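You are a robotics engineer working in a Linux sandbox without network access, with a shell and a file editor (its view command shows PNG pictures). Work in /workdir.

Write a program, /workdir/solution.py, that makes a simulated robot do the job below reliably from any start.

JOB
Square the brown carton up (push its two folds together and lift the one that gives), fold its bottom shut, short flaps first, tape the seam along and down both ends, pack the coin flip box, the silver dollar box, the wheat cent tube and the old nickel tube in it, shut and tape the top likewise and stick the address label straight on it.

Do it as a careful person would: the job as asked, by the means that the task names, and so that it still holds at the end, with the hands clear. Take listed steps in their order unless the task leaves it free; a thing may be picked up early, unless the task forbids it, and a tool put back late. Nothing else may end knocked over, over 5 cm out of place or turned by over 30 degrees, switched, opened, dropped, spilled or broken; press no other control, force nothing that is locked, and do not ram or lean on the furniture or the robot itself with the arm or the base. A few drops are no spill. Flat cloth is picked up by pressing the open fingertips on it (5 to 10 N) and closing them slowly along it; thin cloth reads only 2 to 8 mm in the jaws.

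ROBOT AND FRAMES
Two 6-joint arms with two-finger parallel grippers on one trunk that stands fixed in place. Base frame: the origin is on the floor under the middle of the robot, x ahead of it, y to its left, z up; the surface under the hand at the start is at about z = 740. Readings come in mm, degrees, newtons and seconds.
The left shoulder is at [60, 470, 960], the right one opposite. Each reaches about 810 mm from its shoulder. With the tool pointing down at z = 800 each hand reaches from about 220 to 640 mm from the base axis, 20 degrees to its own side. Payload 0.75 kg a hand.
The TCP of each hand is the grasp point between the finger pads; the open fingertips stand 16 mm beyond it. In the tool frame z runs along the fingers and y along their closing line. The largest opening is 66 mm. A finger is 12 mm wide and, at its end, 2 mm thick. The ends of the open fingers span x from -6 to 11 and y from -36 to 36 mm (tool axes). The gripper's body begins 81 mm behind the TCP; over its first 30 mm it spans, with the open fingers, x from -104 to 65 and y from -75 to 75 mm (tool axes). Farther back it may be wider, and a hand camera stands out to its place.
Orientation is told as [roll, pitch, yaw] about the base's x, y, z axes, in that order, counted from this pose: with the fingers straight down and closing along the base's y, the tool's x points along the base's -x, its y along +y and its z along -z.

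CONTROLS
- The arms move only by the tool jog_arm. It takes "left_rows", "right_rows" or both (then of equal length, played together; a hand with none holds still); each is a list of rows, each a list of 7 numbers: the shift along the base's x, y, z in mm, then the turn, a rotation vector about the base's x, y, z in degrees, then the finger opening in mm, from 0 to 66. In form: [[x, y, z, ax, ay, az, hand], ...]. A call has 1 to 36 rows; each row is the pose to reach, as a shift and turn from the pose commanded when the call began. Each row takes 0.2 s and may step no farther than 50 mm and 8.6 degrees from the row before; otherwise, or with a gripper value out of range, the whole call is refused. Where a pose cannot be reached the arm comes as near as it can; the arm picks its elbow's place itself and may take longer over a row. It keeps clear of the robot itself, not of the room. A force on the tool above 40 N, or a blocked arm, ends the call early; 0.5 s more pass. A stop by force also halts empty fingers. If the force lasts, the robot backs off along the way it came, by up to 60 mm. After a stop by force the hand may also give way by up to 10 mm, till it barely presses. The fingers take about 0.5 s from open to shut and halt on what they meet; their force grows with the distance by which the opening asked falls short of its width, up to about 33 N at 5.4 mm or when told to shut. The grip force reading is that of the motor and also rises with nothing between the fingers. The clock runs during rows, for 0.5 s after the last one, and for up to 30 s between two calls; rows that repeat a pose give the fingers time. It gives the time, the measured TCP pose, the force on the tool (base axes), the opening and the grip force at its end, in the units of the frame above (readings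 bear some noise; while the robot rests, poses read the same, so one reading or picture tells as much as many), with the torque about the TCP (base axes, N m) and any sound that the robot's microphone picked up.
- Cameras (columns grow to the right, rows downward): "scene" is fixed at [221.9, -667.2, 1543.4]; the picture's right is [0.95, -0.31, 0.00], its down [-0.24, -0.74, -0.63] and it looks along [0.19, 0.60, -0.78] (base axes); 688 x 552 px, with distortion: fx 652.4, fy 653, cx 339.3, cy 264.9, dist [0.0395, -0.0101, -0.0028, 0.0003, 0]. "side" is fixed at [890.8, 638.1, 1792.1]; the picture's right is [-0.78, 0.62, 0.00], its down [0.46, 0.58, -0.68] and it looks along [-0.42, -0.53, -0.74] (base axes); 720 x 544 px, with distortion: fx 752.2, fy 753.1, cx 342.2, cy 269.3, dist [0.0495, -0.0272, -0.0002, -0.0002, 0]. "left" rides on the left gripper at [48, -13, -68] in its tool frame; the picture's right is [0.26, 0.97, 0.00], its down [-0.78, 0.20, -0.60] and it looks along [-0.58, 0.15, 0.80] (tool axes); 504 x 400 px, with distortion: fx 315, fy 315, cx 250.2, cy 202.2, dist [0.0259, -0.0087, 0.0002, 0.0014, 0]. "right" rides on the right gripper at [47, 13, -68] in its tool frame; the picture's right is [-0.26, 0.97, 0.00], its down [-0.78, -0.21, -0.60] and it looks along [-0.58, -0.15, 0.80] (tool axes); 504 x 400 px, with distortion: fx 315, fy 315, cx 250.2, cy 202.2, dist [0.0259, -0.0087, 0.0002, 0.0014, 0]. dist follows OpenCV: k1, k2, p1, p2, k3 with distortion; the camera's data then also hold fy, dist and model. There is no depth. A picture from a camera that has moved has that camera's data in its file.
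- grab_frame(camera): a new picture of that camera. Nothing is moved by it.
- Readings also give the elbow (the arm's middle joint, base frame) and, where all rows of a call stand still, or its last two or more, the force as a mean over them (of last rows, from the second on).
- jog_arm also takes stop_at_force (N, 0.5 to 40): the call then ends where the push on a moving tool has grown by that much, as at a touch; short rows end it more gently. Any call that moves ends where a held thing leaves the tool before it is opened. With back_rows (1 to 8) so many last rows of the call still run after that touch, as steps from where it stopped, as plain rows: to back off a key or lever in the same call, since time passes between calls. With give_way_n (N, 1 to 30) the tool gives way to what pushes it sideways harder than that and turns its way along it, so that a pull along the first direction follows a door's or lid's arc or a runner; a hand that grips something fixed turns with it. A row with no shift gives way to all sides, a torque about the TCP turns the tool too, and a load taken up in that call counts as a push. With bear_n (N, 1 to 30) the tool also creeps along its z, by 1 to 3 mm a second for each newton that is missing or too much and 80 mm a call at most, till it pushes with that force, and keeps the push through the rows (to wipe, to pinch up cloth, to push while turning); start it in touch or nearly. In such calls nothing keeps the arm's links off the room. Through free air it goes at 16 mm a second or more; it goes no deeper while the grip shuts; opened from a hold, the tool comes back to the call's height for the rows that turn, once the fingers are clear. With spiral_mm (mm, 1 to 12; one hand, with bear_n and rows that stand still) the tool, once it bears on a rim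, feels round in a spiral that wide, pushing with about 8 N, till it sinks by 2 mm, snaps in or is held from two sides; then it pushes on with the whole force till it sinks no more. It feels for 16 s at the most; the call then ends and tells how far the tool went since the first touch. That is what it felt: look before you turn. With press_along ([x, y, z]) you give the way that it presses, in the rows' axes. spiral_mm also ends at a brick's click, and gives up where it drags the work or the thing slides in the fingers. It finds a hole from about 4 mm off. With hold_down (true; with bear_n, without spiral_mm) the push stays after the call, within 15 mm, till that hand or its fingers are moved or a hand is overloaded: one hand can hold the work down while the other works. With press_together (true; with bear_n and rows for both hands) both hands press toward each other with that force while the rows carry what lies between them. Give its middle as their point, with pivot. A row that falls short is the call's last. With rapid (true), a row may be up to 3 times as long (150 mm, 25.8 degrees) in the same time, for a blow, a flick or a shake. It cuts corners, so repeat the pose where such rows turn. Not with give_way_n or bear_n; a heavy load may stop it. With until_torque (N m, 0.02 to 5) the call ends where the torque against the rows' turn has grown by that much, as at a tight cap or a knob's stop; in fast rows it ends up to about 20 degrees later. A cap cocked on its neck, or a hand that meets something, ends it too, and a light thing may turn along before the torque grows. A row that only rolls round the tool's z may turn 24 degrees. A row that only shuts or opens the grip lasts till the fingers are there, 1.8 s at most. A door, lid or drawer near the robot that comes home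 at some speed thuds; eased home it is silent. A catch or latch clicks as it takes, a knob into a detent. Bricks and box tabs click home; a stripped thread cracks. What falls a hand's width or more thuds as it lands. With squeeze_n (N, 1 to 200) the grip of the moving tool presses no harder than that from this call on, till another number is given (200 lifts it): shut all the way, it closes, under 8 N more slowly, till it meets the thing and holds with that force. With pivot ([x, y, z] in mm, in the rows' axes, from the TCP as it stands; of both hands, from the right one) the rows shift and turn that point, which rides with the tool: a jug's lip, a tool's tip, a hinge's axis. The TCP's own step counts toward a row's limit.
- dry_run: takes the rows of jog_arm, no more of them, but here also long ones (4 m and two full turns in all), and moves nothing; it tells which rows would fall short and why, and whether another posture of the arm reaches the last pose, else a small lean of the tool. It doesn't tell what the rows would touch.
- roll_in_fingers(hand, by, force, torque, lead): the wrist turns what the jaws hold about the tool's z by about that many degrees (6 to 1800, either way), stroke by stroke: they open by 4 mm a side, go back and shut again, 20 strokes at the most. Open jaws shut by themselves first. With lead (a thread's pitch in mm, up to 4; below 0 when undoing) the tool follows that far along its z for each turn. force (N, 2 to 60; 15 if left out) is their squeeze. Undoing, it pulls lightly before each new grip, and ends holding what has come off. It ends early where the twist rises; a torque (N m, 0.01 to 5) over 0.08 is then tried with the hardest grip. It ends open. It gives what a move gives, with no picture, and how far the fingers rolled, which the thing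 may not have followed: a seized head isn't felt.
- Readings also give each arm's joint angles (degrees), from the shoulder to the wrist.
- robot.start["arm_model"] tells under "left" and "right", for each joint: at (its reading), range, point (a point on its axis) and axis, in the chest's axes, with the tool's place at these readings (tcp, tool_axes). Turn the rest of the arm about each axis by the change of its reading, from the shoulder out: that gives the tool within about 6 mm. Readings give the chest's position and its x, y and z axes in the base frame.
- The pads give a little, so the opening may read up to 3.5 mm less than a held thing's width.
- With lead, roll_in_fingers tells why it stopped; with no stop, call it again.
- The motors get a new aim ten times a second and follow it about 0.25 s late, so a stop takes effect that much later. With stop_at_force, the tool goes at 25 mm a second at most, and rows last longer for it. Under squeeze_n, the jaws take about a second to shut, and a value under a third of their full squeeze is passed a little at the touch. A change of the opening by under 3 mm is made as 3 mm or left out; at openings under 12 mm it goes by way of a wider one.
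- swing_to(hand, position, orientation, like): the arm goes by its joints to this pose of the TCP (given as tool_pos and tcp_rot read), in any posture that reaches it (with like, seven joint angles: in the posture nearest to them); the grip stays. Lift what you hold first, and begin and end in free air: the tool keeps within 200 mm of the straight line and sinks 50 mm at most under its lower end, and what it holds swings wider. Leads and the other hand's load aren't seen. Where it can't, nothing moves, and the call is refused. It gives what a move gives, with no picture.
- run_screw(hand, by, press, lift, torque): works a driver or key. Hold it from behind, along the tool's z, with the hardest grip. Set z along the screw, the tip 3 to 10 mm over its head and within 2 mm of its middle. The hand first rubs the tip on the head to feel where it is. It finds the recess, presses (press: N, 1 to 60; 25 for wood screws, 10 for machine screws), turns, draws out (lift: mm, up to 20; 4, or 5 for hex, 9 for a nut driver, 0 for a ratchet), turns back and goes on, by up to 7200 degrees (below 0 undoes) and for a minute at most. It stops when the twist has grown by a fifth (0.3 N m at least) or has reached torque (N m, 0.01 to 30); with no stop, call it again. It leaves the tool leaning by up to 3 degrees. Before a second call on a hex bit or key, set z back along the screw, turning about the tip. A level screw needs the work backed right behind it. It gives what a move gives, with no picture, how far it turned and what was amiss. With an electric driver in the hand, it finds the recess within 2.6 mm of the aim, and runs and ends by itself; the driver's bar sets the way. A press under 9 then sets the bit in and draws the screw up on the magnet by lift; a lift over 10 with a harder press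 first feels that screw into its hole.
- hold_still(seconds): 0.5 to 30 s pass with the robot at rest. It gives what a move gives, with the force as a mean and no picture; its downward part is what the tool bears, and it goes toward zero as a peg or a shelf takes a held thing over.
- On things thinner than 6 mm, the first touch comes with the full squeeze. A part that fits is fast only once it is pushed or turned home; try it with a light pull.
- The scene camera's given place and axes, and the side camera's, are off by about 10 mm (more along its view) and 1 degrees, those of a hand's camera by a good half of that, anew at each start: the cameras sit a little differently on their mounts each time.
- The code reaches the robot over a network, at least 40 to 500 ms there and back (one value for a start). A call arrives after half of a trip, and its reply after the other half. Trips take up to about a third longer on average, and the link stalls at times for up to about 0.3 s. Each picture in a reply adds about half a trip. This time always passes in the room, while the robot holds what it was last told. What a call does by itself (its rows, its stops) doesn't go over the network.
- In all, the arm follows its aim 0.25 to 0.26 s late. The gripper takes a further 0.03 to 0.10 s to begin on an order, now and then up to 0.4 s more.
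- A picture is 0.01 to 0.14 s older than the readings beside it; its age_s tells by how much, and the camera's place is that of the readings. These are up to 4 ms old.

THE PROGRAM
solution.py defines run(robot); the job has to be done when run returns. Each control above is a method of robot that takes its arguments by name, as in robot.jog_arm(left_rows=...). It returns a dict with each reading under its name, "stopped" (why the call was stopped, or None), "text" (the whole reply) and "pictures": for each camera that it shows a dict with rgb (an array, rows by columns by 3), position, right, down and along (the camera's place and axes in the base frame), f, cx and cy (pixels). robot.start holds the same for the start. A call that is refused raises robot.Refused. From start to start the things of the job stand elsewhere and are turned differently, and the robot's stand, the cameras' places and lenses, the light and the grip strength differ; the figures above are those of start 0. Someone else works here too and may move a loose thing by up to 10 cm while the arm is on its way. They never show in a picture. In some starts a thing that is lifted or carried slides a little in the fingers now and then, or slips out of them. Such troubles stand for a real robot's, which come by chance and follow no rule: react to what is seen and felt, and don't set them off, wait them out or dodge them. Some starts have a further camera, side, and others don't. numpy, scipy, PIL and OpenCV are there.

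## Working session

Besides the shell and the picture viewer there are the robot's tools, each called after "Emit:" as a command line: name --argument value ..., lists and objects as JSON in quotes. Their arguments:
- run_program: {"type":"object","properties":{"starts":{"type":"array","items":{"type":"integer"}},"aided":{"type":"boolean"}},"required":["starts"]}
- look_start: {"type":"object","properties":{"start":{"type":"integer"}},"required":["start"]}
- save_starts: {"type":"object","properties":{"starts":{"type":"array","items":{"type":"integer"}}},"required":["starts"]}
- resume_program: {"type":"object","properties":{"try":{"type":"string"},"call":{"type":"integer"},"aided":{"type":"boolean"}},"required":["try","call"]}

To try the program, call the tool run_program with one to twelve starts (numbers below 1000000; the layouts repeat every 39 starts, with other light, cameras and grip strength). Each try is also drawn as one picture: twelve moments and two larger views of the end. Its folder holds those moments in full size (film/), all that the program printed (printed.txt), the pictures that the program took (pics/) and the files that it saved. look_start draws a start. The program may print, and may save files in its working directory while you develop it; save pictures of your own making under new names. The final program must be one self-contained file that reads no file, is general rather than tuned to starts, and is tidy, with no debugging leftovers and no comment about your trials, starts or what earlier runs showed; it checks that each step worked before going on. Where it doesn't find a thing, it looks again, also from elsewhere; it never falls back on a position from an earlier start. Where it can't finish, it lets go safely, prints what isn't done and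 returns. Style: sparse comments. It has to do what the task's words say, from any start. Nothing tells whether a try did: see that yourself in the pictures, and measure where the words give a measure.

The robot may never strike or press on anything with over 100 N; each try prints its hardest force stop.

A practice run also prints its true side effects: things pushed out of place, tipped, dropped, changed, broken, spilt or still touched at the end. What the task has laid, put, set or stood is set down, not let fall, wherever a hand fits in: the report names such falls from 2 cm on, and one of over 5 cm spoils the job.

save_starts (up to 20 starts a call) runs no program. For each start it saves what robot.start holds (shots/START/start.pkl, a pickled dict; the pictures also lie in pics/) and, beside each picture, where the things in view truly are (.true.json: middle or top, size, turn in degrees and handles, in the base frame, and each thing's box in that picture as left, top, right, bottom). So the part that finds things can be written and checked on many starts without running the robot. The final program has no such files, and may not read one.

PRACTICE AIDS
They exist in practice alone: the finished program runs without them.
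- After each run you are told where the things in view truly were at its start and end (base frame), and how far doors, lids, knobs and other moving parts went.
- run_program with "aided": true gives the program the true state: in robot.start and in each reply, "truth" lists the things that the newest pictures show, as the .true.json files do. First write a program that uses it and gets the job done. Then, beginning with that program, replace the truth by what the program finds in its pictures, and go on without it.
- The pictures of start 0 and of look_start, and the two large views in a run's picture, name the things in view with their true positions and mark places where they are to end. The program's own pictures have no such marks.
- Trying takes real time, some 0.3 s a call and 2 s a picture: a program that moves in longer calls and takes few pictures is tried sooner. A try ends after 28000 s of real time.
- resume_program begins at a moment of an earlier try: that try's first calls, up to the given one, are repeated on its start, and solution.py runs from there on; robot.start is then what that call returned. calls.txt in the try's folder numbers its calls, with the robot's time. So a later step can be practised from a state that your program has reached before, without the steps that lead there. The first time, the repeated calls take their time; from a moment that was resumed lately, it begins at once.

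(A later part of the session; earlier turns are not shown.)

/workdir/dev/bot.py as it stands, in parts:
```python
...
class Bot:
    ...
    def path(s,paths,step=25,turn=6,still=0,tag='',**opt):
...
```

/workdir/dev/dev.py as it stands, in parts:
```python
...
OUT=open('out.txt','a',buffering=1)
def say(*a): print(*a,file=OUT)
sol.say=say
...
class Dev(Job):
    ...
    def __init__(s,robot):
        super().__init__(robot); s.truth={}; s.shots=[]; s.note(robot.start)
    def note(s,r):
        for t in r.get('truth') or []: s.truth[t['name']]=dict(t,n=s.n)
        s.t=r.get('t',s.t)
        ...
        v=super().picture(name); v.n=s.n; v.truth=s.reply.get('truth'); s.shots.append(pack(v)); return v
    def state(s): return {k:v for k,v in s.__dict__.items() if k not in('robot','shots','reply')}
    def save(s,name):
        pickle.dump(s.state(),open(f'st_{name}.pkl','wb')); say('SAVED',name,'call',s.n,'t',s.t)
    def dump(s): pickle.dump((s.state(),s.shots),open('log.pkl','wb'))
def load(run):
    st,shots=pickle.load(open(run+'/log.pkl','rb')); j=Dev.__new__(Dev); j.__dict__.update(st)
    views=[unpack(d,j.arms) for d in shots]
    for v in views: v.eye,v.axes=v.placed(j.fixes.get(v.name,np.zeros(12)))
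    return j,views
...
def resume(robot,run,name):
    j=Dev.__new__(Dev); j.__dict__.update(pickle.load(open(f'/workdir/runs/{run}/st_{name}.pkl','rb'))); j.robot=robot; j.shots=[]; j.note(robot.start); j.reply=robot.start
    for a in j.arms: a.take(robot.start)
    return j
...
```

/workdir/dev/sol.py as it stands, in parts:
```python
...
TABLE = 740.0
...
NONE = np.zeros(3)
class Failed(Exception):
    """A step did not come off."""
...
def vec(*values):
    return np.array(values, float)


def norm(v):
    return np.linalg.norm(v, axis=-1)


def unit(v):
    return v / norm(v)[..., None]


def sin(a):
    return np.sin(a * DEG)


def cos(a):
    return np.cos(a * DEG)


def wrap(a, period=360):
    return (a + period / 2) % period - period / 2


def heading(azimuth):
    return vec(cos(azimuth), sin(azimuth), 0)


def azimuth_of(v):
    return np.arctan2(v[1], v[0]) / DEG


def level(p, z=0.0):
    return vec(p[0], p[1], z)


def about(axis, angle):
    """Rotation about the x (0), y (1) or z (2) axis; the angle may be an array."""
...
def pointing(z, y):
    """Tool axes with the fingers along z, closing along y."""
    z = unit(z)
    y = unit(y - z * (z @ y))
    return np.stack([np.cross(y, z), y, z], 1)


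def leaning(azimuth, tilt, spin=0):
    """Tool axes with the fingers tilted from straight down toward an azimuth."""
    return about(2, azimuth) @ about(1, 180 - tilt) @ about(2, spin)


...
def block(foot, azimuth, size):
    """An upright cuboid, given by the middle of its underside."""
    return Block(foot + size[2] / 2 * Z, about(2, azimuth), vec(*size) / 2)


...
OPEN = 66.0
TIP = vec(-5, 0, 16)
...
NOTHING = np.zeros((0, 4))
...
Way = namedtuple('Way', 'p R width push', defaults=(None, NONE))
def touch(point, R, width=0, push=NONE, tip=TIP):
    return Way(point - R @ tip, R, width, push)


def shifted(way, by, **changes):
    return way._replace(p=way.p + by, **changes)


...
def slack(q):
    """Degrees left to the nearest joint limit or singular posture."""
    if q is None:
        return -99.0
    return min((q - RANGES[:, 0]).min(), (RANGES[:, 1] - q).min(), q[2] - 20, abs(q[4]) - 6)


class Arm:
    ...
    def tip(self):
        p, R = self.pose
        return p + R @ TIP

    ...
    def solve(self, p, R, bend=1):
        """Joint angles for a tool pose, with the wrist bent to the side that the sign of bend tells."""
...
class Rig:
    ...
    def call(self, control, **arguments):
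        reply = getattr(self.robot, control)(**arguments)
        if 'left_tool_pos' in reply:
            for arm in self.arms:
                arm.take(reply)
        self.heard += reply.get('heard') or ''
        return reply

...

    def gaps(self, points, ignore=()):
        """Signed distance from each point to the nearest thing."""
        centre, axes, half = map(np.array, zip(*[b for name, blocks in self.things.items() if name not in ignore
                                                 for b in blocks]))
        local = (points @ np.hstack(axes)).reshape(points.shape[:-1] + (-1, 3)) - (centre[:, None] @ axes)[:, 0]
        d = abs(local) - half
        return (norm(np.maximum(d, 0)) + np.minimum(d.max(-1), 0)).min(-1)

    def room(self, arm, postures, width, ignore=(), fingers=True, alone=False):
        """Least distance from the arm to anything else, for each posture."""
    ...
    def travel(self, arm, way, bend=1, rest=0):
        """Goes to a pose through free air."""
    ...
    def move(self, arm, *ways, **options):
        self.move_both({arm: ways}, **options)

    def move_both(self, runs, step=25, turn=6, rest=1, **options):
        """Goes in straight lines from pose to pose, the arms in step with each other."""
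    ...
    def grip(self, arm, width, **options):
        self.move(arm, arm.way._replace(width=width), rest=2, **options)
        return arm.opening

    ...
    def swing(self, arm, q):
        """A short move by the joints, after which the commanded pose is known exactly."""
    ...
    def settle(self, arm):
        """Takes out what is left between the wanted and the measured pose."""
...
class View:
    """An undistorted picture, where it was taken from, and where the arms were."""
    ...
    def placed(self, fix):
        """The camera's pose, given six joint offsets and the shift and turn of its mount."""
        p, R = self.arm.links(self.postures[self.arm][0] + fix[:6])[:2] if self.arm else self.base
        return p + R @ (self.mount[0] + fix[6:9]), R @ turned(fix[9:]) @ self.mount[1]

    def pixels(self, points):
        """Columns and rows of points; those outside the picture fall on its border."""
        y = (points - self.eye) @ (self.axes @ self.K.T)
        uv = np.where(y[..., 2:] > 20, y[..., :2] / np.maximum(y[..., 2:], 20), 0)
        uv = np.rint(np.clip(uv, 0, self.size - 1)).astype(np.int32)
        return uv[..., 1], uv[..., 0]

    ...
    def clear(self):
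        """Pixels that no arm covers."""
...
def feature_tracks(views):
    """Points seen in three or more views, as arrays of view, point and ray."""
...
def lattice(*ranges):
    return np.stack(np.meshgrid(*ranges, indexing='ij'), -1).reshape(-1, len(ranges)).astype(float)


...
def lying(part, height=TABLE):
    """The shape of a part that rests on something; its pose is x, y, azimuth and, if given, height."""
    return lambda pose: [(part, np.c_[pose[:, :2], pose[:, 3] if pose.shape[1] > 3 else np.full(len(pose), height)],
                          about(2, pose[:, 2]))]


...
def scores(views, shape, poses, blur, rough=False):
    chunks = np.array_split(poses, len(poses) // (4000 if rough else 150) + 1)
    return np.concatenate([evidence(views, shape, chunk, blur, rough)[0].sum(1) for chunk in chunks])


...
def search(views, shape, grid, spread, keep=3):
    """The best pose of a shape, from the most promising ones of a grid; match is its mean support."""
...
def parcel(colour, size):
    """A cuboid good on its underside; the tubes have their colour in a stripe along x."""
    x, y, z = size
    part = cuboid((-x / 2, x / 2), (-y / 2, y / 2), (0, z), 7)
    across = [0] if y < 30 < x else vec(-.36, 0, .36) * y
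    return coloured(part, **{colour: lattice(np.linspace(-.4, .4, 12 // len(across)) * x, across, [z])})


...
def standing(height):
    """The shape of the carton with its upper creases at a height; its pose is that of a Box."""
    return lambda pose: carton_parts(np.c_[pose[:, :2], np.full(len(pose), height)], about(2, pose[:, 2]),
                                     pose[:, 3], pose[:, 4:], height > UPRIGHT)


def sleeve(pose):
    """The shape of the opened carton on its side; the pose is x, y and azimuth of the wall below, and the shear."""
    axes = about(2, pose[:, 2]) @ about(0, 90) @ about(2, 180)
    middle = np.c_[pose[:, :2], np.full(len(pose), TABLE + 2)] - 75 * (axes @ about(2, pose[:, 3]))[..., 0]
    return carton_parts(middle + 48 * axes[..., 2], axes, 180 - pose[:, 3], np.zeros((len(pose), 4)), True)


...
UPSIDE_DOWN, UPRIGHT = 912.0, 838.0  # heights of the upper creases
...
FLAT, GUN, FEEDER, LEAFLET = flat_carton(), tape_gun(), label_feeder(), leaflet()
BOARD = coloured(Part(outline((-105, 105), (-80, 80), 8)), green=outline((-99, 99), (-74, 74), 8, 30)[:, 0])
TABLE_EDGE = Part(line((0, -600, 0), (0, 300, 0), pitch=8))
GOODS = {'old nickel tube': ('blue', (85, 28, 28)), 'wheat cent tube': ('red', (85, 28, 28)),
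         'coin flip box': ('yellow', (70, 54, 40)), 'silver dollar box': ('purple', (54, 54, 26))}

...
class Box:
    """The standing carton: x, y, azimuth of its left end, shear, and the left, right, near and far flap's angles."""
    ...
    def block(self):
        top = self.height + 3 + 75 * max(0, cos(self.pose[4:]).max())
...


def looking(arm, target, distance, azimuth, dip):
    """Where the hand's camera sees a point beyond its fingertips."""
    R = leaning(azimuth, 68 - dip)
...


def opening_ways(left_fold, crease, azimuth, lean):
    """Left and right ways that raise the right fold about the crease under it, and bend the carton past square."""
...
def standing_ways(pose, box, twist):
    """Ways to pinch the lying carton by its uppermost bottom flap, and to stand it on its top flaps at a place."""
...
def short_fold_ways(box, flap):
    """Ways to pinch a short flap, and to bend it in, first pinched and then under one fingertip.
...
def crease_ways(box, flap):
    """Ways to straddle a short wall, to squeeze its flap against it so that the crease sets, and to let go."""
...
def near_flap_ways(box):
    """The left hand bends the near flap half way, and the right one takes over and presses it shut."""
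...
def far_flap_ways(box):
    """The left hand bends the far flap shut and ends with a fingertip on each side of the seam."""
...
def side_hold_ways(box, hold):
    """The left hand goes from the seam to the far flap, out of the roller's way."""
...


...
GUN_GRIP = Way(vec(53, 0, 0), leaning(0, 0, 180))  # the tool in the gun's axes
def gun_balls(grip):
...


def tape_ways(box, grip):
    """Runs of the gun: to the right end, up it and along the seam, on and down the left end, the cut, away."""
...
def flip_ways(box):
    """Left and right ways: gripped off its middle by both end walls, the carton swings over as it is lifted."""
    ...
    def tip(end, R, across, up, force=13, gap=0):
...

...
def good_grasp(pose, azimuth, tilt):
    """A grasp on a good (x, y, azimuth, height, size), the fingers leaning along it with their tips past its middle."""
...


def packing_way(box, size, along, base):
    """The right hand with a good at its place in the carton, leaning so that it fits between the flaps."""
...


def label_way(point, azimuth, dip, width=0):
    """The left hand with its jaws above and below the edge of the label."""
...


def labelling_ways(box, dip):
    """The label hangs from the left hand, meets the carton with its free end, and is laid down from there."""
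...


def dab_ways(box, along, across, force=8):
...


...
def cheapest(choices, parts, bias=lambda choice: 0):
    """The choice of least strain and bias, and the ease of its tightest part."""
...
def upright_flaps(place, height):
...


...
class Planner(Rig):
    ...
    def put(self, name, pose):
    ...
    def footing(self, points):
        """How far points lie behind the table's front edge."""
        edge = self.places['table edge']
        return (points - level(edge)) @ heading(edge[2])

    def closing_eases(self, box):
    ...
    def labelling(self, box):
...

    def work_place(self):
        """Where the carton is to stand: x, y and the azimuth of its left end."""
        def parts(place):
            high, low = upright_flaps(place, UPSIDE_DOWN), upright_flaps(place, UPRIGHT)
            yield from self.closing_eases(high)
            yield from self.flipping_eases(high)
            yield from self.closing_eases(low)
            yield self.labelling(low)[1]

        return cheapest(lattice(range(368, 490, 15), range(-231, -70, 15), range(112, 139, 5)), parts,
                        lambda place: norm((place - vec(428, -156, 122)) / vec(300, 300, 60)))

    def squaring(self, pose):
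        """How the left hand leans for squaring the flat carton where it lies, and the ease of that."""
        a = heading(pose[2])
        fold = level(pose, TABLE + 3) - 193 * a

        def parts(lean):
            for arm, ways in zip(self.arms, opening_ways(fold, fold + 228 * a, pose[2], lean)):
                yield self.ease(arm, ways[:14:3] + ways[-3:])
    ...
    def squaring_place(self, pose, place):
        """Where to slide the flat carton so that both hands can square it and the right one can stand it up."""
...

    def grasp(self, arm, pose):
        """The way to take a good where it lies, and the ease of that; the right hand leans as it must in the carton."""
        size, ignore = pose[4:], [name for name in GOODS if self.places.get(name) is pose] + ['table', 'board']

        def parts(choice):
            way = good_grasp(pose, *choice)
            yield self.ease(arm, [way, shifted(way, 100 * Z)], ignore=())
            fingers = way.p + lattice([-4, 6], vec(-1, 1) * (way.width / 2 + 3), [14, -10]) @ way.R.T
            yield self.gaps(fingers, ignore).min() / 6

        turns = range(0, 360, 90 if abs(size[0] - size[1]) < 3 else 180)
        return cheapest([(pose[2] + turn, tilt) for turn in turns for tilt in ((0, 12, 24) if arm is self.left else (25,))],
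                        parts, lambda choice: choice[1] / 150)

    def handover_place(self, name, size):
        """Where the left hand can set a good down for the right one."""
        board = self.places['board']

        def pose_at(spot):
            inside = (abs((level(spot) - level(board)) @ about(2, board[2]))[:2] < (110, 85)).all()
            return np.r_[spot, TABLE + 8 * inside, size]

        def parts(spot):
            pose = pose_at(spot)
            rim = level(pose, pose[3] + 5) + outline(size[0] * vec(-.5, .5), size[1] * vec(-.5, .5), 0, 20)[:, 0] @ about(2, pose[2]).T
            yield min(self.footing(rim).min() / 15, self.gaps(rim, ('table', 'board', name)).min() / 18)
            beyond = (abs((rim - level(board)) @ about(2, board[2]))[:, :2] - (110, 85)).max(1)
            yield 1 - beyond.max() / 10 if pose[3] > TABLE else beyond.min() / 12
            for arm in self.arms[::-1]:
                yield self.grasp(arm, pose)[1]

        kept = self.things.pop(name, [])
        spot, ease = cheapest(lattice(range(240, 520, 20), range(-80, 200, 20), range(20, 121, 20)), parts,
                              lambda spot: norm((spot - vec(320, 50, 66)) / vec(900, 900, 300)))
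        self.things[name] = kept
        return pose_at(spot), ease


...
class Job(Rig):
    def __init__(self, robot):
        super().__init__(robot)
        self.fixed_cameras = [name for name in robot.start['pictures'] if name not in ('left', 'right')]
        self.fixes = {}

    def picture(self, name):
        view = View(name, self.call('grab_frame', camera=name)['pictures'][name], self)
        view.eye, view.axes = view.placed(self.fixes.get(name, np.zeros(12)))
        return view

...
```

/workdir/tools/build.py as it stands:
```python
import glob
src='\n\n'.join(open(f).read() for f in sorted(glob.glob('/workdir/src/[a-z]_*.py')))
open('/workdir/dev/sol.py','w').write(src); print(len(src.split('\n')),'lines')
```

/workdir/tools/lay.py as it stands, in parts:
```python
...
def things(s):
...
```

```bash
cd /workdir; python3 - <<'E'
s=open('src/e_plan.py').read()
s=s.replace('''    def grasp(self, arm, pose):
        """The way to take a good where it lies, and the ease of that; the right hand leans as it must in the carton."""
        size, ignore = pose[4:], [name for name in GOODS if self.places.get(name) is pose] + ['table', 'board']
''','''    def grasp(self, arm, name, pose, tilts=None):
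        """Azimuth and tilt for a grasp on a good, and its ease; the right hand leans as it must in the carton."""
        size, ignore = pose[4:], (name, 'table', 'board')
        tilts = tilts or ((0, 12, 24, 36) if arm is self.left else (25,))
''')
s=s.replace("ignore=())\n            fingers","ignore=[name])\n            fingers")
s=s.replace("for tilt in ((0, 12, 24) if arm is self.left else (25,))],\n                        parts,","for tilt in tilts], parts,\n                       ")
s=s.replace('''    def handover_place(self, name, size):
        """Where the left hand can set a good down for the right one."""
        board = self.places['board']
''','''    def handover_place(self, name, tilt):
        """Where the left hand can set a good down for the right one."""
        board, size = self.places['board'], self.places[name][4:]
''')
s=s.replace('''            for arm in self.arms[::-1]:
                yield self.grasp(arm, pose)[1]

        kept = self.things.pop(name, [])
''','''            yield self.grasp(self.right, name, pose)[1]
            yield self.grasp(self.left, name, pose, [tilt])[1]

''').replace("        self.things[name] = kept\n","")
s=s.replace('''            yield self.labelling(low)[1]

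        return cheapest(lattice(range(368, 490, 15), range(-231, -70, 15), range(112, 139, 5)), parts,
                        lambda place: norm((place - vec(428, -156, 122)) / vec(300, 300, 60)))
''','''            yield self.labelling(low)[1]
            self.things['carton'] = [low.block]
            for name in GOODS:
                if norm(self.places[name][:2] - low.at(110)[:2]) < 200:
                    yield max(self.grasp(arm, name, self.places[name])[1] for arm in self.arms)

        kept = self.things['carton']
        best = cheapest(lattice(range(368, 490, 15), range(-231, -70, 15), range(112, 139, 5)), parts,
                        lambda place: norm((place - vec(428, -156, 122)) / vec(300, 300, 60)))
        self.things['carton'] = kept
        return best
''')
open('src/e_plan.py','w').write(s)
E
cat > src/f_job.py <<'E'
# ---------------------------------------------------------------- finding things

PARKED = {'left': vec(-8, -9, 89, -3, 85, 70), 'right': vec(-17, -27, 116, 13, 70, -110)}
SURVEY = {
    'left': ((-43, -27, 137, -70, 31, 95), (-20, 28, 82, -64, 74, 41), (-2, 30, 80, -59, 74, 63),
             (-4, 18, 71, -65, 62, -85), (-7, -21, 107, -46, 89, -43), (-58, 17, 93, 68, 52, -57),
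             (-61, -3, 121, 37, 72, -8), (-58, 5, 89, 50, 60, 118), (-55, 7, 92, 45, 29, 127)),
    'right': ((47, 20, 85, -39, 86, 30), (61, 18, 78, -37, 96, 37), (0, 20, 66, 35, 87, 52),
              (-14, -15, 105, 0, 100, 0), (-12, 10, 138, -43, -73, 129), (51, 20, 115, 43, -52, 48),
              (27, 14, 90, -29, 25, -85), (-3, 28, 81, 67, 90, -40), (-28, -6, 120, 25, 100, -33),
              (3, -33, 142, 61, 46, -101))}

# Each thing's shape, the lowest and highest x, y and azimuth to try, the steps between, and the least match.
Sought = namedtuple('Sought', 'shape low high step least')
SOUGHT = {'table edge': Sought(lying(TABLE_EDGE), (100, 0, -8), (400, 0, 8), (4, 1, .5), 15),
          'leaflet': Sought(lying(LEAFLET), (480, -520, -40), (860, 150, 40), (12, 16, 4), 20),
          'carton': Sought(lying(FLAT), (280, -460, -140), (660, 60, -40), (10, 10, 4), 7),
          'gun': Sought(lying(GUN, 769), (180, -820, -70), (660, -250, 100), (14, 14, 10), 15),
          'feeder': Sought(lying(FEEDER), (400, -120, -70), (780, 420, 70), (10, 10, 10), 15),
          'board': Sought(lying(BOARD), (230, -80, 0), (600, 460, 172), (14, 14, 8), 10)}
for good, (colour, size) in GOODS.items():
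    SOUGHT[good] = Sought(lying(parcel(colour, size)), (180, -180, 0, 745), (640, 500, 160, 745), (12, 12, 20, 4), 14)


class Finder(Planner):
    def __init__(self, robot):
        super().__init__(robot)
        self.fixed_cameras = [name for name in robot.start['pictures'] if name not in ('left', 'right')]
        self.fixes, self.woods = {}, {}

    def picture(self, name):
        return self.corrected(View(name, self.call('grab_frame', camera=name)['pictures'][name], self))

    def corrected(self, view):
        view.eye, view.axes = view.placed(self.fixes.get(view.name, np.zeros(12)))
        view.wood = self.woods.get(view.name, view.wood)
        return view

    def pictures(self, *arms):
        return [self.picture(name) for name in [arm.name for arm in arms] + self.fixed_cameras]

    def park(self, *arms):
        for arm in arms or self.arms:
            if abs(arm.goal - PARKED[arm.name]).max() > 1:
                self.travel(arm, PARKED[arm.name], rest=2)

    def survey(self):
        """Shows the table to the cameras from many sides, calibrates arms and cameras by it and finds the things."""
        self.things['unseen'] = [block(vec(600, 0, TABLE), 0, (800, 1800, 100))]
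        self.put('leaflet', vec(560, -200, 0))
        self.things['leaflet'] = [b._replace(half=b.half + 240 * Y) for b in self.things['leaflet']]
        for arm in self.arms:
            self.swing(arm, arm.goal + vec(0, -2, 1, 0, 0, 0))
        self.park()
        views = self.pictures(*self.arms)
        for arm in self.arms:
            for posture in SURVEY[arm.name]:
                self.travel(arm, vec(*posture), rest=2)
                views.append(self.picture(arm.name))
            views += self.pictures()
            self.park(arm)
        tracks = feature_tracks(views)
        self.calibrate(views, tracks)
        tops = []
        for name, height in (('feeder', 815), ('coin flip box', 788), ('silver dollar box', 774)):
            found = self.seek(name, views)
            tops += [level(found.pose, height)] * int(found.match > SOUGHT[name].least)
        self.calibrate(views, tracks, tops)
        for arm in self.arms:
            arm.offset = self.fixes[arm.name][:6]
            arm.goal = arm.goal + arm.offset
        missing = [name for name in SOUGHT if not self.recognise(name, views)]
        for name in missing:
            self.locate(name, near=False)
        del self.things['unseen']

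    def calibrate(self, views, tracks, tops=()):
        self.fixes = calibrate(views, tracks, tops)
        if 'left' not in self.fixes or 'right' not in self.fixes:
            raise Failed('a hand camera could not be calibrated')
        table = lattice(range(350, 600, 10), range(-600, 300, 10), [TABLE])
        for name in {view.name for view in views}:
            own = [self.corrected(view) for view in views if view.name == name]
            self.woods[name] = np.median(np.vstack([v.rgb[v.pixels(table)][v.clear[v.pixels(table)] > 0] for v in own]), 0)
        for view in views:
            self.corrected(view).cache = {key: view.cache[key] for key in view.cache if not isinstance(key, tuple)}

    def seek(self, name, views, reach=None):
        shape, low, high, step, _ = SOUGHT[name]
        low, high, step = np.array([low, high, step], float)
        if reach:
            low[:2], high[:2] = self.places[name][:2] - reach, self.places[name][:2] + reach
        return search(views, shape, lattice(*map(np.arange, low, high + step / 2, step)), 0.6 * step)

    def recognise(self, name, views, reach=None):
        found = self.seek(name, views, reach)
        if found.match < SOUGHT[name].least:
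            return False
        self.put(name, np.r_[found.pose, GOODS[name][1]] if name in GOODS else found.pose)
        return True

    def view_from(self, arm, target, turn=0, distance=380):
        """A picture of a point by a hand's camera, from the side of its own shoulder or turned from there."""
        facing = azimuth_of(target - arm.shoulder) + turn

        def way(choice):
            return looking(arm, target, distance + choice[2], facing + choice[0], choice[1])

        def parts(choice):
            yield self.ease(arm, [way(choice)], ignore=(), fingers=True, held=arm.held)
            yield self.room(arm, arm.solve(*way(choice)[:2])[None], arm.width)[0] / 30 if slack(arm.solve(*way(choice)[:2])) > 0 else -1

        choice, ease = cheapest(lattice(range(-40, 41, 10), (35, 45, 55, 65), (0, 60, 120)), parts,
                                lambda c: abs(c[0]) / 100 + abs(c[1] - 52) / 100 + c[2] / 400)
        if ease <= 0:
            return []
        self.travel(arm, way(choice), rest=2)
        return [self.picture(arm.name)]

    def looks(self, target, arms, distance=380):
        """Views of a point, more and from further sides each time that they are asked for."""
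        views = []
        for turns, farther in (((-22, 22), 0), ((50, -50), 100), ((0, 75), 200)):
            for arm in arms:
                for turn in turns if arm is arms[-1] else turns[1:]:
                    views += self.view_from(arm, target, turn * arm.side, distance + farther)
            views += self.pictures()
            yield views

    def locate(self, name, near=True):
        sought = SOUGHT[name]
        target = level(self.places[name] if near else np.mean([sought.low, sought.high], 0), TABLE + 20)
        arm = self.left if target[1] > 0 else self.right
        for i, views in enumerate(self.looks(target, [arm], 420)):
            if self.recognise(name, views, 130 if near and i == 0 else None):
                return self.places[name]
        raise Failed(f'the {name} is not to be seen')

    def still_there(self, name, *arms):
        """Looks from where the hands are, and tells whether a thing lies where it was seen last."""
        before = self.places[name]
        if not self.recognise(name, self.pictures(*arms), 130):
            self.locate(name)
            return False
        now = self.places[name]
        return norm(now[:2] - before[:2]) < 12 and abs(wrap(now[2] - before[2], 90 if name in GOODS else 360)) < 8

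    def see_sleeve(self, near):
        """The pose of the opened carton that lies on its side."""
        self.things['carton'] = [block(level(near, TABLE), near[2], (330, 250, 160))]
        grid = np.r_[near[:3], 0] + lattice(range(-50, 51, 10), range(-50, 51, 10), range(-12, 13, 4), range(8, 125, 6))
        for views in self.looks(level(near, TABLE + 75), self.arms, 430):
            found = search(views, sleeve, grid, (6, 6, 2.5, 4))
            if found.match > 8:
                x, y, azimuth, shear = found.pose
                self.things['carton'] = [block(vec(x, y, TABLE) + 75 * cos(shear) * heading(azimuth), azimuth,
                                               (224 + 150 * abs(cos(shear)), 246, 4 + 150 * sin(shear)))]
                return found.pose
        raise Failed('the opened carton is not to be seen')

    def see_box(self, expected, arms=None):
        """The standing carton, sought round the place where it should be and with the flaps that it should have."""
        self.things['carton'] = [expected.block]
        for i, views in enumerate(self.looks(expected.at(0, 0, -10), arms or self.arms)):
            found = fit_box(views, expected, 50 + 50 * i)
            if found.match > 8:
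                self.box = Box(found.pose, expected.height)
                self.things['carton'] = [self.box.block]
                self.views = views
                return self.box
        raise Failed('the carton is not to be seen')


def fit_box(views, expected, reach):
    shape = standing(expected.height)
    shifts = np.arange(-reach, reach + 1, 10)
    grid = expected.pose + lattice(shifts, shifts, np.arange(-reach, reach + 1, 10) / 2, *[[0]] * 5)
    pose = search(views, shape, grid, (6, 6, 3, 3, 4, 4, 4, 4), keep=2).pose
    for i in range(4, 8):
        scan = np.tile(pose, (64, 1))
        scan[:, i] = np.linspace(-30, 159, 64)
        pose = scan[scores(views, shape, scan, 2).argmax()]
    return search(views, shape, pose[None], (2, 2, 1, 1.5, 2, 2, 2, 2), keep=1)
E
cat > src/g_job.py <<'E'
# ---------------------------------------------------------------- the job

class Job(Finder):
    def approach(self, arm, way, bend=1):
        """Goes through free air to a pose, and has its opening on arrival."""
        self.travel(arm, way, bend)
        self.move(arm, way._replace(push=NONE))

    def lift(self, *arms, by=80):
        self.move_both({arm: [shifted(arm.way, by * Z, push=NONE)] for arm in arms})

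    def back_off(self):
        """Takes the hands off whatever they touch, and brings the commands back in step with the arms."""
        for arm in self.arms:
            if not len(arm.held):
                self.grip(arm, max(arm.width, min(OPEN, arm.opening + 14)), squeeze_n=200)
            for away in (60 * Z - 30 * arm.way.R[:, 2], 50 * Z, -40 * arm.way.R[:, 2]):
                way = shifted(arm.way, away, push=NONE)
                if slack(arm.solve(way.p, way.R, arm.goal[4])) > 0:
                    self.move(arm, way)
                    break
            self.swing(arm, arm.goal)

    def attempt(self, step, *arguments, tries=3):
        for left in reversed(range(tries)):
            try:
                return step(*arguments)
            except Failed as trouble:
                say('  TROUBLE', step.__name__, trouble)
                if not left:
                    raise
                self.back_off()

    def pinch(self, arm, ways, least=1.2, most=6):
        self.approach(arm, ways[0])
        self.move(arm, *ways[1:])
        if not least < self.grip(arm, 0) < most:
            self.move(arm, *ways[::-1])
            raise Failed('the flap is not between the fingers')

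    # ------------------------------------------------------------ squaring

    def slide_sheet(self):
        """Draws the flat carton under the right fingertips to where both hands reach its folds."""
        for _ in range(4):
            pose = self.places['carton']
            shift = level(self.squaring_place(pose, self.place)[0] - pose)
            if not shift.any():
                return
            point = level(pose, TABLE + 12) + 50 * heading(pose[2])
            facing = azimuth_of(point - self.right.shoulder)
            ways = [touch(point + by, leaning(facing, 10), OPEN, push) for by, push in (
                (90 * Z, NONE), (8 * Z, NONE), (NONE, -8 * Z), (shift + 4 * unit(shift), 3 * unit(shift) - 8 * Z),
                (shift, NONE), (shift + 90 * Z, NONE))]
            self.approach(self.right, ways[0])
            if self.still_there('carton', self.right):
                self.move(self.right, *ways[1:], step=12)
                self.locate('carton')

    def open_sheet(self):
        """Pushes the two folds together until the right one rises, and lifts that one on."""
        left, right = self.arms
        self.slide_sheet()
        pose = self.places['carton']
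        lean, a = self.squaring(pose)[0], heading(pose[2])
        axes = {left: leaning(*lean), right: leaning(pose[2] + 180, 20)}

        def beside(up, press=0):
            return {arm: [touch(level(self.places['carton'], TABLE + up) + out * a, axes[arm], 0, -press * Z)]
                    for arm, out in ((left, -195), (right, 199))}

        for arm, ways in beside(90).items():
            self.approach(arm, ways[0])
        if not self.still_there('carton', left, right):
            raise Failed('the flat carton has been moved')
        pose = self.places['carton']
        self.move_both(beside(20))
        self.move_both(beside(4), step=8)
        self.move_both(beside(3, 6), rest=2)
        fold = level(pose, right.tip[2] + 4) + 185 * a
        self.move(right, *[touch(fold + out * a + up * Z, axes[right], 0, -push * a)
                           for out, up, push in ((12, 2, 0), (4, 0, 0), (-12, 0, 2))], step=5)
        crease = right.tip - 150 * a - 5 * Z
        runs = opening_ways(left.way.p + left.way.R @ TIP, crease, pose[2], lean)
        self.move_both({arm: run[:6] for arm, run in zip(self.arms, runs)}, step=10)
        say('  opened', right.tip - crease, left.tip - (left.way.p + left.way.R @ TIP))
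        runs = opening_ways(left.tip, crease, pose[2], lean)
        self.move_both({arm: run[6:14] for arm, run in zip(self.arms, runs)}, step=12, rest=5)
        self.move_both({arm: run[14:] for arm, run in zip(self.arms, runs)}, step=12)
        self.sleeve = self.see_sleeve(np.r_[(crease - 110 * a)[:2], pose[2]])
        say('  sleeve', self.sleeve)
        if abs(self.sleeve[3] - 90) > 15:
            raise Failed('the carton does not stay square')

    def stand_up(self):
        right, box = self.right, upright_flaps(self.place, UPSIDE_DOWN)
        self.park(self.left)
        reach, carry = standing_ways(self.sleeve, box, self.standing_up(self.sleeve, self.place)[0])
        self.pinch(right, reach)
        self.move(right, *carry[:-1], step=15, turn=4)
        self.move(right, carry[-1], step=8)
        self.grip(right, 40)
        self.lift(right)
        self.see_box(box)

    # ------------------------------------------------------------ closing

    def shift_box(self):
        """Carries the open carton by its near flap back to the work place."""
        box, goal = self.box, upright_flaps(self.place, self.box.height)
        start, end = (Way(b.near.hinge + 55 * b.near.out(box.near.angle), pointing(-b.near.out(box.near.angle), b.across), 40)
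                      for b in (box, goal))
        self.pinch(self.right, [shifted(start, 70 * Z), start])
        self.move(self.right, shifted(start, 10 * Z, width=0, push=0.9 * Z), shifted(end, 10 * Z, width=0, push=0.9 * Z),
                  end._replace(width=0), step=10, turn=4)
        self.grip(self.right, 40)
        self.lift(self.right)
        self.see_box(Box(np.r_[self.place, box.pose[3:]], box.height))

    def bent(self, flap, angle):
        """The carton as it should be with one flap at a new angle."""
        pose = self.box.pose.copy()
        pose[4 + ('left', 'right', 'near', 'far').index(flap)] = angle
        return Box(pose, self.box.height)

    def fold_short_flap(self, name):
        pinch, bend = short_fold_ways(self.box, getattr(self.box, name))
        self.pinch(self.right, pinch)
        self.move(self.right, *bend, step=12)
        self.see_box(self.bent(name, 70))

    def crease_short_flap(self, name):
        straddle, squeeze, release = crease_ways(self.box, getattr(self.box, name))
        self.approach(self.right, straddle[0])
        self.move(self.right, *straddle[1:], step=15)
        self.move(self.right, *squeeze, rest=20, squeeze_n=12)
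        self.move(self.right, *release, step=15, squeeze_n=200)
        self.see_box(self.bent(name, 90))

    def out_of_place(self):
        off = self.box.pose[:3] - self.place
        planned = min(self.closing_eases(upright_flaps(self.place, self.box.height)))
        return norm(off * (1, 1, 2)) > 10 and min(self.closing_eases(self.box)) < min(0.3, planned - 0.1)

    def shut_short_flaps(self):
        creased = {'right': 0, 'left': 0}
        for _ in range(12):
            angles = {name: getattr(self.box, name).angle for name in creased}
            standing_up = [name for name in creased if angles[name] < 42]
            springy = [name for name in creased if creased[name] < 1 + 2 * (angles[name] < 72)]
            if self.out_of_place():
                self.shift_box()
            elif standing_up:
                self.fold_short_flap(standing_up[0])
            elif springy:
                creased[springy[0]] += 1
                self.crease_short_flap(springy[0])
            else:
                return
        raise Failed('the short flaps do not stay down')

    def shut_long_flaps(self):
        """Ends with the left hand holding both long flaps down."""
        left, right, box = self.left, self.right, self.box
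        pinch, bend, meet, release, press = near_flap_ways(box)
        self.park(right)
        self.pinch(left, pinch)
        self.move(left, *bend, rest=2)
        self.approach(right, meet[0])
        self.move(right, *meet[1:], rest=2)
        self.move(left, *release)
        self.move(right, *press, rest=2)
        pinch, bend = far_flap_ways(box)
        self.pinch(left, pinch)
        self.move(left, *bend, rest=2)
        self.lift(right, by=100)
        self.grip(right, OPEN)
        self.see_box(Box(np.r_[box.pose[:4], 90, 90, 90, 90], box.height), [right])

    # ------------------------------------------------------------ taping

    def take_gun(self):
        right = self.right

        def grasp():
            turn = about(2, self.places['gun'][2])
            return Way(level(self.places['gun'], 769) + turn @ GUN_GRIP.p, turn @ GUN_GRIP.R, 50)

        self.locate('gun')
        for _ in range(3):
            self.approach(right, shifted(grasp(), 130 * Z))
            if self.still_there('gun', right):
                break
        way = grasp()
        self.move(right, shifted(way, 50 * Z), way, rest=2)
        self.settle(right)
        if abs(self.grip(right, 0) - 22) > 4:
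            raise Failed('the tape gun is not between the fingers')
        self.gun_way, self.gun_grip = way, GUN_GRIP
        right.held = gun_balls(GUN_GRIP)
        del self.things['gun']
        self.move(right, shifted(way, 3 * Z, width=0, push=3 * Z), shifted(way, 200 * Z, width=0, push=3 * Z), step=20)
        self.pictures(right)

    def put_gun_back(self):
        right, way = self.right, self.gun_way._replace(width=0)
        self.travel(right, shifted(way, 180 * Z))
        self.move(right, shifted(way, 20 * Z, push=2.5 * Z), shifted(way, 2 * Z), rest=2)
        self.grip(right, 50)
        right.held = NOTHING
        self.put('gun', self.places['gun'])
        self.lift(right, by=150)

    def run_tape(self):
        left, right, box = self.left, self.right, self.box
        start, first, second, cut, away = tape_ways(box, self.gun_grip)
        self.travel(right, start[0], -1)
        self.move(right, *start, rest=2)
        self.pictures(right)
        self.heard = ''
        self.move(right, *first, step=6, turn=3, rest=2)
        self.move(left, *side_hold_ways(box, left.way), step=12, rest=2)
        self.move(right, *second, step=6, turn=3, rest=2)
        say('  heard', self.heard)
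        self.heard = ''
        self.move(right, *cut, step=6, turn=3, rest=2)
        say('  heard at cut', self.heard)
        self.move(right, *away, step=12)
        self.move(left, left.way._replace(push=NONE), shifted(left.way, 60 * Z + 20 * box.along, push=NONE))
        self.park(left)

    def tape(self):
        self.attempt(self.take_gun)
        self.run_tape()
        self.put_gun_back()
        self.grip(self.left, OPEN)
        self.see_box(self.box)

    def flip(self):
        goal = upright_flaps(self.place, UPSIDE_DOWN)
        runs = {arm: here[:5] + there[5:] for arm, here, there in zip(self.arms, flip_ways(self.box), flip_ways(goal))}
        for arm, run in runs.items():
            self.approach(arm, run[0])
        self.move_both({arm: run[1:2] for arm, run in runs.items()})
        self.move_both({arm: run[2:] for arm, run in runs.items()}, step=9)
        for arm in self.arms:
            self.grip(arm, OPEN)
        self.see_box(upright_flaps(self.place, UPRIGHT))

    # ------------------------------------------------------------ packing

    def take_good(self, arm, name):
        """Picks a good up, and tells how the hand is tilted."""
        for _ in range(4):
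            choice = self.grasp(arm, name, self.places[name])[0]
            self.approach(arm, shifted(good_grasp(self.places[name], *choice), 100 * Z))
            if self.still_there(name, arm):
                break
        pose = self.places[name]
        period = 90 if abs(pose[4] - pose[5]) < 3 else 180
        way = good_grasp(pose, choice[0] + wrap(pose[2] - choice[0], period), choice[1])
        self.move(arm, shifted(way, 40 * Z), way, step=15, rest=2)
        self.settle(arm)
        if abs(self.grip(arm, 0) - pose[5] + 1) > 3.5:
            raise Failed(f'the {name} is not between the fingers')
        middle = level(pose, pose[3] + pose[6] / 2)
        arm.held = np.array([np.r_[(middle + s * heading(pose[2]) - way.p) @ way.R, pose[5] * 0.6]
                             for s in (pose[4] - pose[5]) * vec(-.5, 0, .5)])
        del self.things[name]
        self.move(arm, shifted(way, 90 * Z, width=0, push=Z))
        return choice[1]

    def hand_over(self, name):
        left = self.left
        tilt = self.take_good(left, name)
        pose = self.handover_place(name, tilt)[0]
        way = good_grasp(pose, *self.grasp(left, name, pose, [tilt])[0])
        self.travel(left, shifted(way, 90 * Z))
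        self.move(left, shifted(way, 12 * Z, width=0, push=Z), way._replace(width=0), step=15, rest=2)
        self.grip(left, way.width)
        left.held = NOTHING
        self.put(name, pose)
        self.lift(left, by=100)
        self.park(left)

    def pack_good(self, name, along, base):
        right = self.right
        if self.grasp(right, name, self.places[name])[1] < min(0.5, self.grasp(self.left, name, self.places[name])[1]):
            self.park(right)
            self.hand_over(name)
        self.take_good(right, name)
        size = self.places[name][4:]
        way = packing_way(self.box, size, along, base)
        above = shifted(way, (TABLE + 225 - way.p[2]) * Z)
        self.travel(right, above)
        self.move(right, above, shifted(way, 30 * Z))
        self.move(right, way, step=10, rest=2)
        self.grip(right, min(OPEN, size[1] + 9))
        right.held = NOTHING
        self.move(right, above._replace(width=None, push=NONE))

    def pack(self):
        self.park(self.left)
        for name, along, base in zip(GOODS, (-48, 48, 0, 0), (0, 0, 0, 40)):
            self.attempt(self.pack_good, name, along, base)
        self.grip(self.right, OPEN)
        self.see_box(self.box)

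    # ------------------------------------------------------------ labelling

    def take_label(self):
        left = self.left

        def at(inward, up, width):
            pose = self.places['feeder']
            return label_way(level(pose, TABLE + 75 + up) + (inward - 57) * heading(pose[2]), pose[2], 30, width)

        for _ in range(3):
            self.approach(left, at(-55, 70, 36))
            if self.still_there('feeder', left):
                break
        self.move(left, at(-44, 8, 36), at(3, 6, 36), step=12, rest=2)
        self.move(left, at(3, 10, 20), at(3, 14, 0), rest=3)
        self.move(left, at(3, 33, 0), at(3, 78, 0), at(-34, 138, 0), step=6, rest=3)
        self.pictures(left)

    def stick_label(self):
        left, right, box = self.left, self.right, self.box
        ways = labelling_ways(box, self.labelling(box)[0])
        self.park(right)
        self.travel(left, ways[0], rest=3)
        self.move(left, *ways[1:5], step=5, rest=2)
        dab = dab_ways(box, -38, -22)
        self.approach(right, shifted(dab[0], 80 * Z))
        self.move(right, *dab, step=12, rest=2)
        self.move(left, ways[5], rest=2)
        self.move(left, *ways[6:], step=6)
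        self.park(left)
        for along in (0, 40):
            self.move(right, shifted(right.way, 15 * Z, push=NONE), *dab_ways(box, along, -22), step=12, rest=2)
        self.lift(right)
        for arm in self.arms:
            self.grip(arm, OPEN)
        self.see_box(box)

    def plan(self):
        self.place = self.work_place()[0]

    def steps(self):
        return [self.survey, self.plan, self.open_sheet, self.stand_up, self.shut_short_flaps, self.shut_long_flaps,
                self.tape, self.flip, self.pack, self.shut_short_flaps, self.shut_long_flaps, self.tape,
                self.take_label, self.stick_label, self.park]
E
python3 - <<'E'
s=open('/workdir/dev/dev.py').read()
s=s.replace("    def state(s): return {k:v for k,v in s.__dict__.items() if k not in('robot','shots','reply')}","""    def state(s): return {k:v for k,v in s.__dict__.items() if k not in('robot','shots','reply','views')}
    def fresh(s,views): return {t['name']:t for v in views for t in v.truth or []}
    def recognise(s,name,views,reach=None):
        t0=time.time(); seek=s.seek; got=[]; s.seek=lambda *a:got.append(seek(*a)) or got[0]
        try: ok=super().recognise(name,views,reach)
        finally: del s.seek
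        f=got[0]; tr=true_pose(name,s.fresh(views)); e=''
        if tr is not None: e=f.pose[:len(tr)]-tr; e[2]=wrap(e[2],90 if 'dollar' in name else 180 if name in GOODS or name=='board' else 360)
        s.cases.append(('thing',name,[v.n for v in views],f,tr))
        say(f'#{s.n} {name}',f.pose,'m%.0f'%f.match,'err',e,'' if ok else 'MISSED'); return ok
    def see_box(s,expected,arms=None):
        n=s.n
        try: b=super().see_box(expected,arms)
        finally: s.cases.append(('box',expected,[v['n'] for v in s.shots if v['n']>n]))
        say(f'#{s.n} box',b.pose,'m%.0f'%sol.LAST.match,box_error(b,s.fresh(s.views))); return b
    def see_sleeve(s,near):
        n=s.n
        try: return super().see_sleeve(near)
        finally:
            s.cases.append(('sleeve',near,[v['n'] for v in s.shots if v['n']>n])); T={k:t for k,t in s.truth.items() if t['n']>n}
            say(f'#{s.n} true sleeve m%.0f'%sol.LAST.match,*[(T[k]['centre'],T[k]['yaw'],T[k]['tilt']) for k in T if k=='brown carton'],*[T[k]['now'] for k in T if k.endswith('wall')])
    def go(s,first=0,last=99):
        try:
            for i,step in enumerate(s.steps()):
                if first<=i<=last:
                    t0=time.time(); step(); s.save(str(i)); say(f'== {i} {step.__name__} done, real {time.time()-t0:.0f}')
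        except Exception:
            import traceback; say(traceback.format_exc()[-900:])
        finally: s.dump()""")
s=s.replace("s.shots=[]; s.note(robot.start)","s.shots=[]; s.cases=[]; s.note(robot.start)")
s=s.replace("say('SAVED',name,'call',s.n,'t',s.t)","say('SAVED',name,'call',s.n,'t',s.t,end=' ') ").replace("def say(*a): print(*a,file=OUT)","def say(*a,**k): print(*a,file=OUT,**k)")
s=s.replace("j.shots=[]; j.note","j.shots=[]; j.cases=[]; j.note")
s=s.replace("for v in views: v.eye,v.axes=v.placed(j.fixes.get(v.name,np.zeros(12)))","for v in views: j.corrected(v)")
s+='''
_search=sol.search
def search_(*a,**k): sol.LAST=_search(*a,**k); return sol.LAST
sol.search=search_
def true_pose(name,T):
    def tr(n,d=0,dyaw=0,key='centre'):
        if n in T: t=T[n]; return vec(*(np.reshape(t[key],-1)+d*heading(t['yaw']+dyaw))[:2],t['yaw']+dyaw)
    if name in GOODS: return np.r_[tr(name,0,90*('tube' in name)),T[name]['foot_top_z'][0]] if name in T else None
    return {'carton':lambda:tr('brown carton',75),'gun':lambda:tr('red tape gun',key='handles'),'feeder':lambda:tr('address label',0,90),'board':lambda:tr('goods board'),'leaflet':lambda:tr('carton leaflet',-95,90)}.get(name,lambda:None)()
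def box_error(b,T):
    o={}
    for k,t in T.items():
        if k.endswith(('bottom' if b.height>UPRIGHT else 'top')+' flap'):
            n=min(('left','right','near','far'),key=lambda n:norm(getattr(b,n).hinge-t['pivot'])); f=getattr(b,n); d=f.hinge-t['pivot']
            o[n]=f"{n[0]}{t['now']:.0f}({d@b.along:.0f},{d@b.across:.0f},{d[2]:.0f})"
    return 'true '+' '.join(o[n] for n in('left','right','near','far') if n in o)
'''
open('/workdir/dev/dev.py','w').write(s)
E
python3 tools/build.py; cat > solution.py <<'E'
import sys; sys.path.insert(0,'/workdir/dev')
from dev import *
def run(robot): Dev(robot).go()
E
cat > tools/o.sh <<'E'
for d in /workdir/runs/$1_*; do echo "--- $d"; tail -n ${2:-200} $d/out.txt | tr -s ' ' | cut -c1-200; done
E
git add -A >/dev/null; git commit -qm "job skeleton" ; python3 -m pyflakes dev/sol.py 2>&1 | head
```

```text
1812 lines
python3.13: No module named pyflakes
bash: git: command not found
bash: git: command not found
```

Emit:
run_program --starts '[0]' --aided true

```text
start 0: the program ran to its end; ended at 213 s after 86 calls; force stops 0; side effects: none; picture: runs/070_start0/film.png
truly, at the start (base frame, mm): brown carton middle [442.0, -169.0, 742.0], turned -94.0 degrees; coin flip box middle [390.0, 138.0, 768.0], turned -101.0 degrees; brown carton inside top [400.0, -166.0, 818.0], turned -94.0 degrees; silver dollar box middle [300.0, 156.0, 761.0], turned -101.0 degrees; wheat cent tube middle [376.0, 288.0, 762.0], turned -101.0 degrees; old nickel tube middle [364.0, 229.0, 762.0], turned -101.0 degrees; address label middle [564.0, 96.0, 815.0], turned -111.0 degrees; goods board middle [360.0, 207.0, 744.0], turned -101.0 degrees; brown carton left bottom flap middle [362.0, -129.0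, 748.0], turned to 0.0 degrees (shut 90.0, open 0.0); brown carton front bottom flap middle [356.0, -164.0, 742.0], turned to 0.0 degrees (shut 90.0, open 0.0); brown carton left wall middle [444.0, -134.0, 748.0], turned to 2.0 degrees (shut 90.0, open 0.0); brown carton back bottom flap middle [347.0, -313.0, 751.0], turned to 0.0 degrees (shut 90.0, open 0.0); brown carton back wall middle [433.0, -319.0, 751.0], turned to 178.0 degrees (shut 90.0, open 0.0); label feeder middle [588.0, 87.0, 777.0], turned -111.0 degrees; brown carton left top flap middle [526.0, -139.0, 748.0], turned to 0.0 degrees (shut 90.0, open 0.0); brown carton right bottom flap middle [348.0, -349.0, 744.0], turned to -0.0 degrees (shut 90.0, open 0.0)
truly, at the end (base frame, mm): brown carton middle [486.0, -156.0, 742.0], turned -92.0 degrees; coin flip box middle [390.0, 138.0, 768.0], turned -101.0 degrees; silver dollar box middle [300.0, 156.0, 761.0], turned -101.0 degrees; wheat cent tube middle [376.0, 288.0, 762.0], turned -101.0 degrees; old nickel tube middle [364.0, 229.0, 762.0], turned -101.0 degrees; address label middle [564.0, 96.0, 815.0], turned -111.0 degrees; brown carton back bottom flap middle [399.0, -172.0, 894.0], turned to 1.2 degrees (shut 90.0, open 0.0); brown carton back wall middle [486.0, -175.0, 894.0], turned to 97.2 degrees (shut 90.0, open 0.0); brown carton right bottom flap middle [400.0, -275.0, 818.0], turned to -0.0 degrees (shut 90.0, open 0.0); brown carton right wall middle [482.0, -277.0, 818.0], turned to 82.8 degrees (shut 90.0, open 0.0); brown carton left bottom flap middle [407.0, -52.0, 818.0], turned to 1.4 degrees (shut 90.0, open 0.0); brown carton front bottom flap middle [400.0, -153.0, 743.0], turned to 1.3 degrees (shut 90.0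, open 0.0); brown carton back top flap middle [572.0, -178.0, 894.0], turned to 0.0 degrees (shut 90.0, open 0.0); brown carton left wall middle [490.0, -54.0, 818.0], turned to 82.8 degrees (shut 90.0, open 0.0); brown carton right top flap middle [565.0, -280.0, 818.0], turned to -0.0 degrees (shut 90.0, open 0.0); brown carton left top flap middle [572.0, -57.0, 818.0], turned to 0.0 degrees (shut 90.0, open 0.0)
truly, parts that move: brown carton left bottom flap turns from 90 (shut) to 0 (open) degrees: 0 at the start, 0 to 3.4 on the way, 1.4 at the end; brown carton front bottom flap turns from 90 (shut) to 0 (open) degrees: 0 at the start, 0 to 2 on the way, 1.3 at the end; brown carton left wall turns from 90 (shut) to 0 (open) degrees: 2 at the start, 2 to 135 on the way, 82.8 at the end; brown carton back bottom flap turns from 90 (shut) to 0 (open) degrees: 0 at the start, -0.8 to 12.8 on the way, 1.2 at the end; brown carton back wall turns from 90 (shut) to 0 (open) degrees: 178 at the start, 45 to 178 on the way, 97.2 at the end; brown carton left top flap turns from 90 (shut) to 0 (open) degrees: 0 at the start, 0 to 0 on the way, 0 at the end; brown carton right bottom flap turns from 90 (shut) to 0 (open) degrees: -0 at the start, -0 to -0 on the way, -0 at the end; brown carton front top flap turns from 90 (shut) to 0 (open) degrees: 0 at the start, 0 to 0.6 on the way, 0.6 at the end
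```

```bash
cd /workdir; sh tools/o.sh 070
```

```text
--- /workdir/runs/070_start0
#56 table edge [224.2 -0.4 -0.3] m62 err 
#56 leaflet [ 617.3 -244.5 -2.8] m51 err [-3.7 -0.8 -0.8] 
#56 carton [ 432.1 -244.3 -93.7] m17 err [-4.7 -0.4 0.3] 
#56 gun [ 373.5 -617.8 16.1] m37 err [-5.5 3.2 0.1] 
#56 feeder [562.1 93.9 -20.7] m45 err [-1.9 -2.1 0.3] 
#56 board [358.8 205.3 78. ] m39 err [-1.2 -1.7 -1. ] 
#56 old nickel tube [363.5 226.9 -12.3 746.5] m32 err [-0.5 -2.1 -1.3 -1.5] 
#56 wheat cent tube [375.8 285.4 -11.2 746.8] m22 err [-0.2 -2.6 -0.2 -1.2] 
#56 coin flip box [389.4 136.2 78. 747. ] m43 err [-0.6 -1.8 -1. -1. ] 
#56 silver dollar box [299.3 155.4 77.2 747.3] m41 err [-0.7 -0.6 -1.8 -0.7] 
SAVED 0 call 56 t 109.9 == 0 survey done, real 174
SAVED 1 call 56 t 109.9 == 1 plan done, real 5
#64 carton [ 432.7 -242.6 -93.8] m19 err [-4.1 1.2 0.2] 
 opened [ -5.4 -87.4 123.4] [-1. -0.1 -0.6]
#80 true sleeve m20 ([442.0, -171.0, 742.0], -90.0, 0) 82.8 97.2 82.8
 sleeve [ 439.5 -170.3 -89.6 82.8]
SAVED 2 call 80 t 191.8 == 2 open_sheet done, real 79
Traceback (most recent call last):
 File "/workdir/dev/dev.py", line 58, in go
 t0=time.time(); step(); s.save(str(i)); say(f'== {i} {step.__name__} done, real {time.time()-t0:.0f}')
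 ~~~~^^
 File "/workdir/dev/sol.py", line 1558, in stand_up
 self.pinch(right, reach)
 ~~~~~~~~~~^^^^^^^^^^^^^^
 File "/workdir/dev/sol.py", line 1498, in pinch
 raise Failed('the flap is not between the fingers')
sol.Failed: the flap is not between the fingers
```

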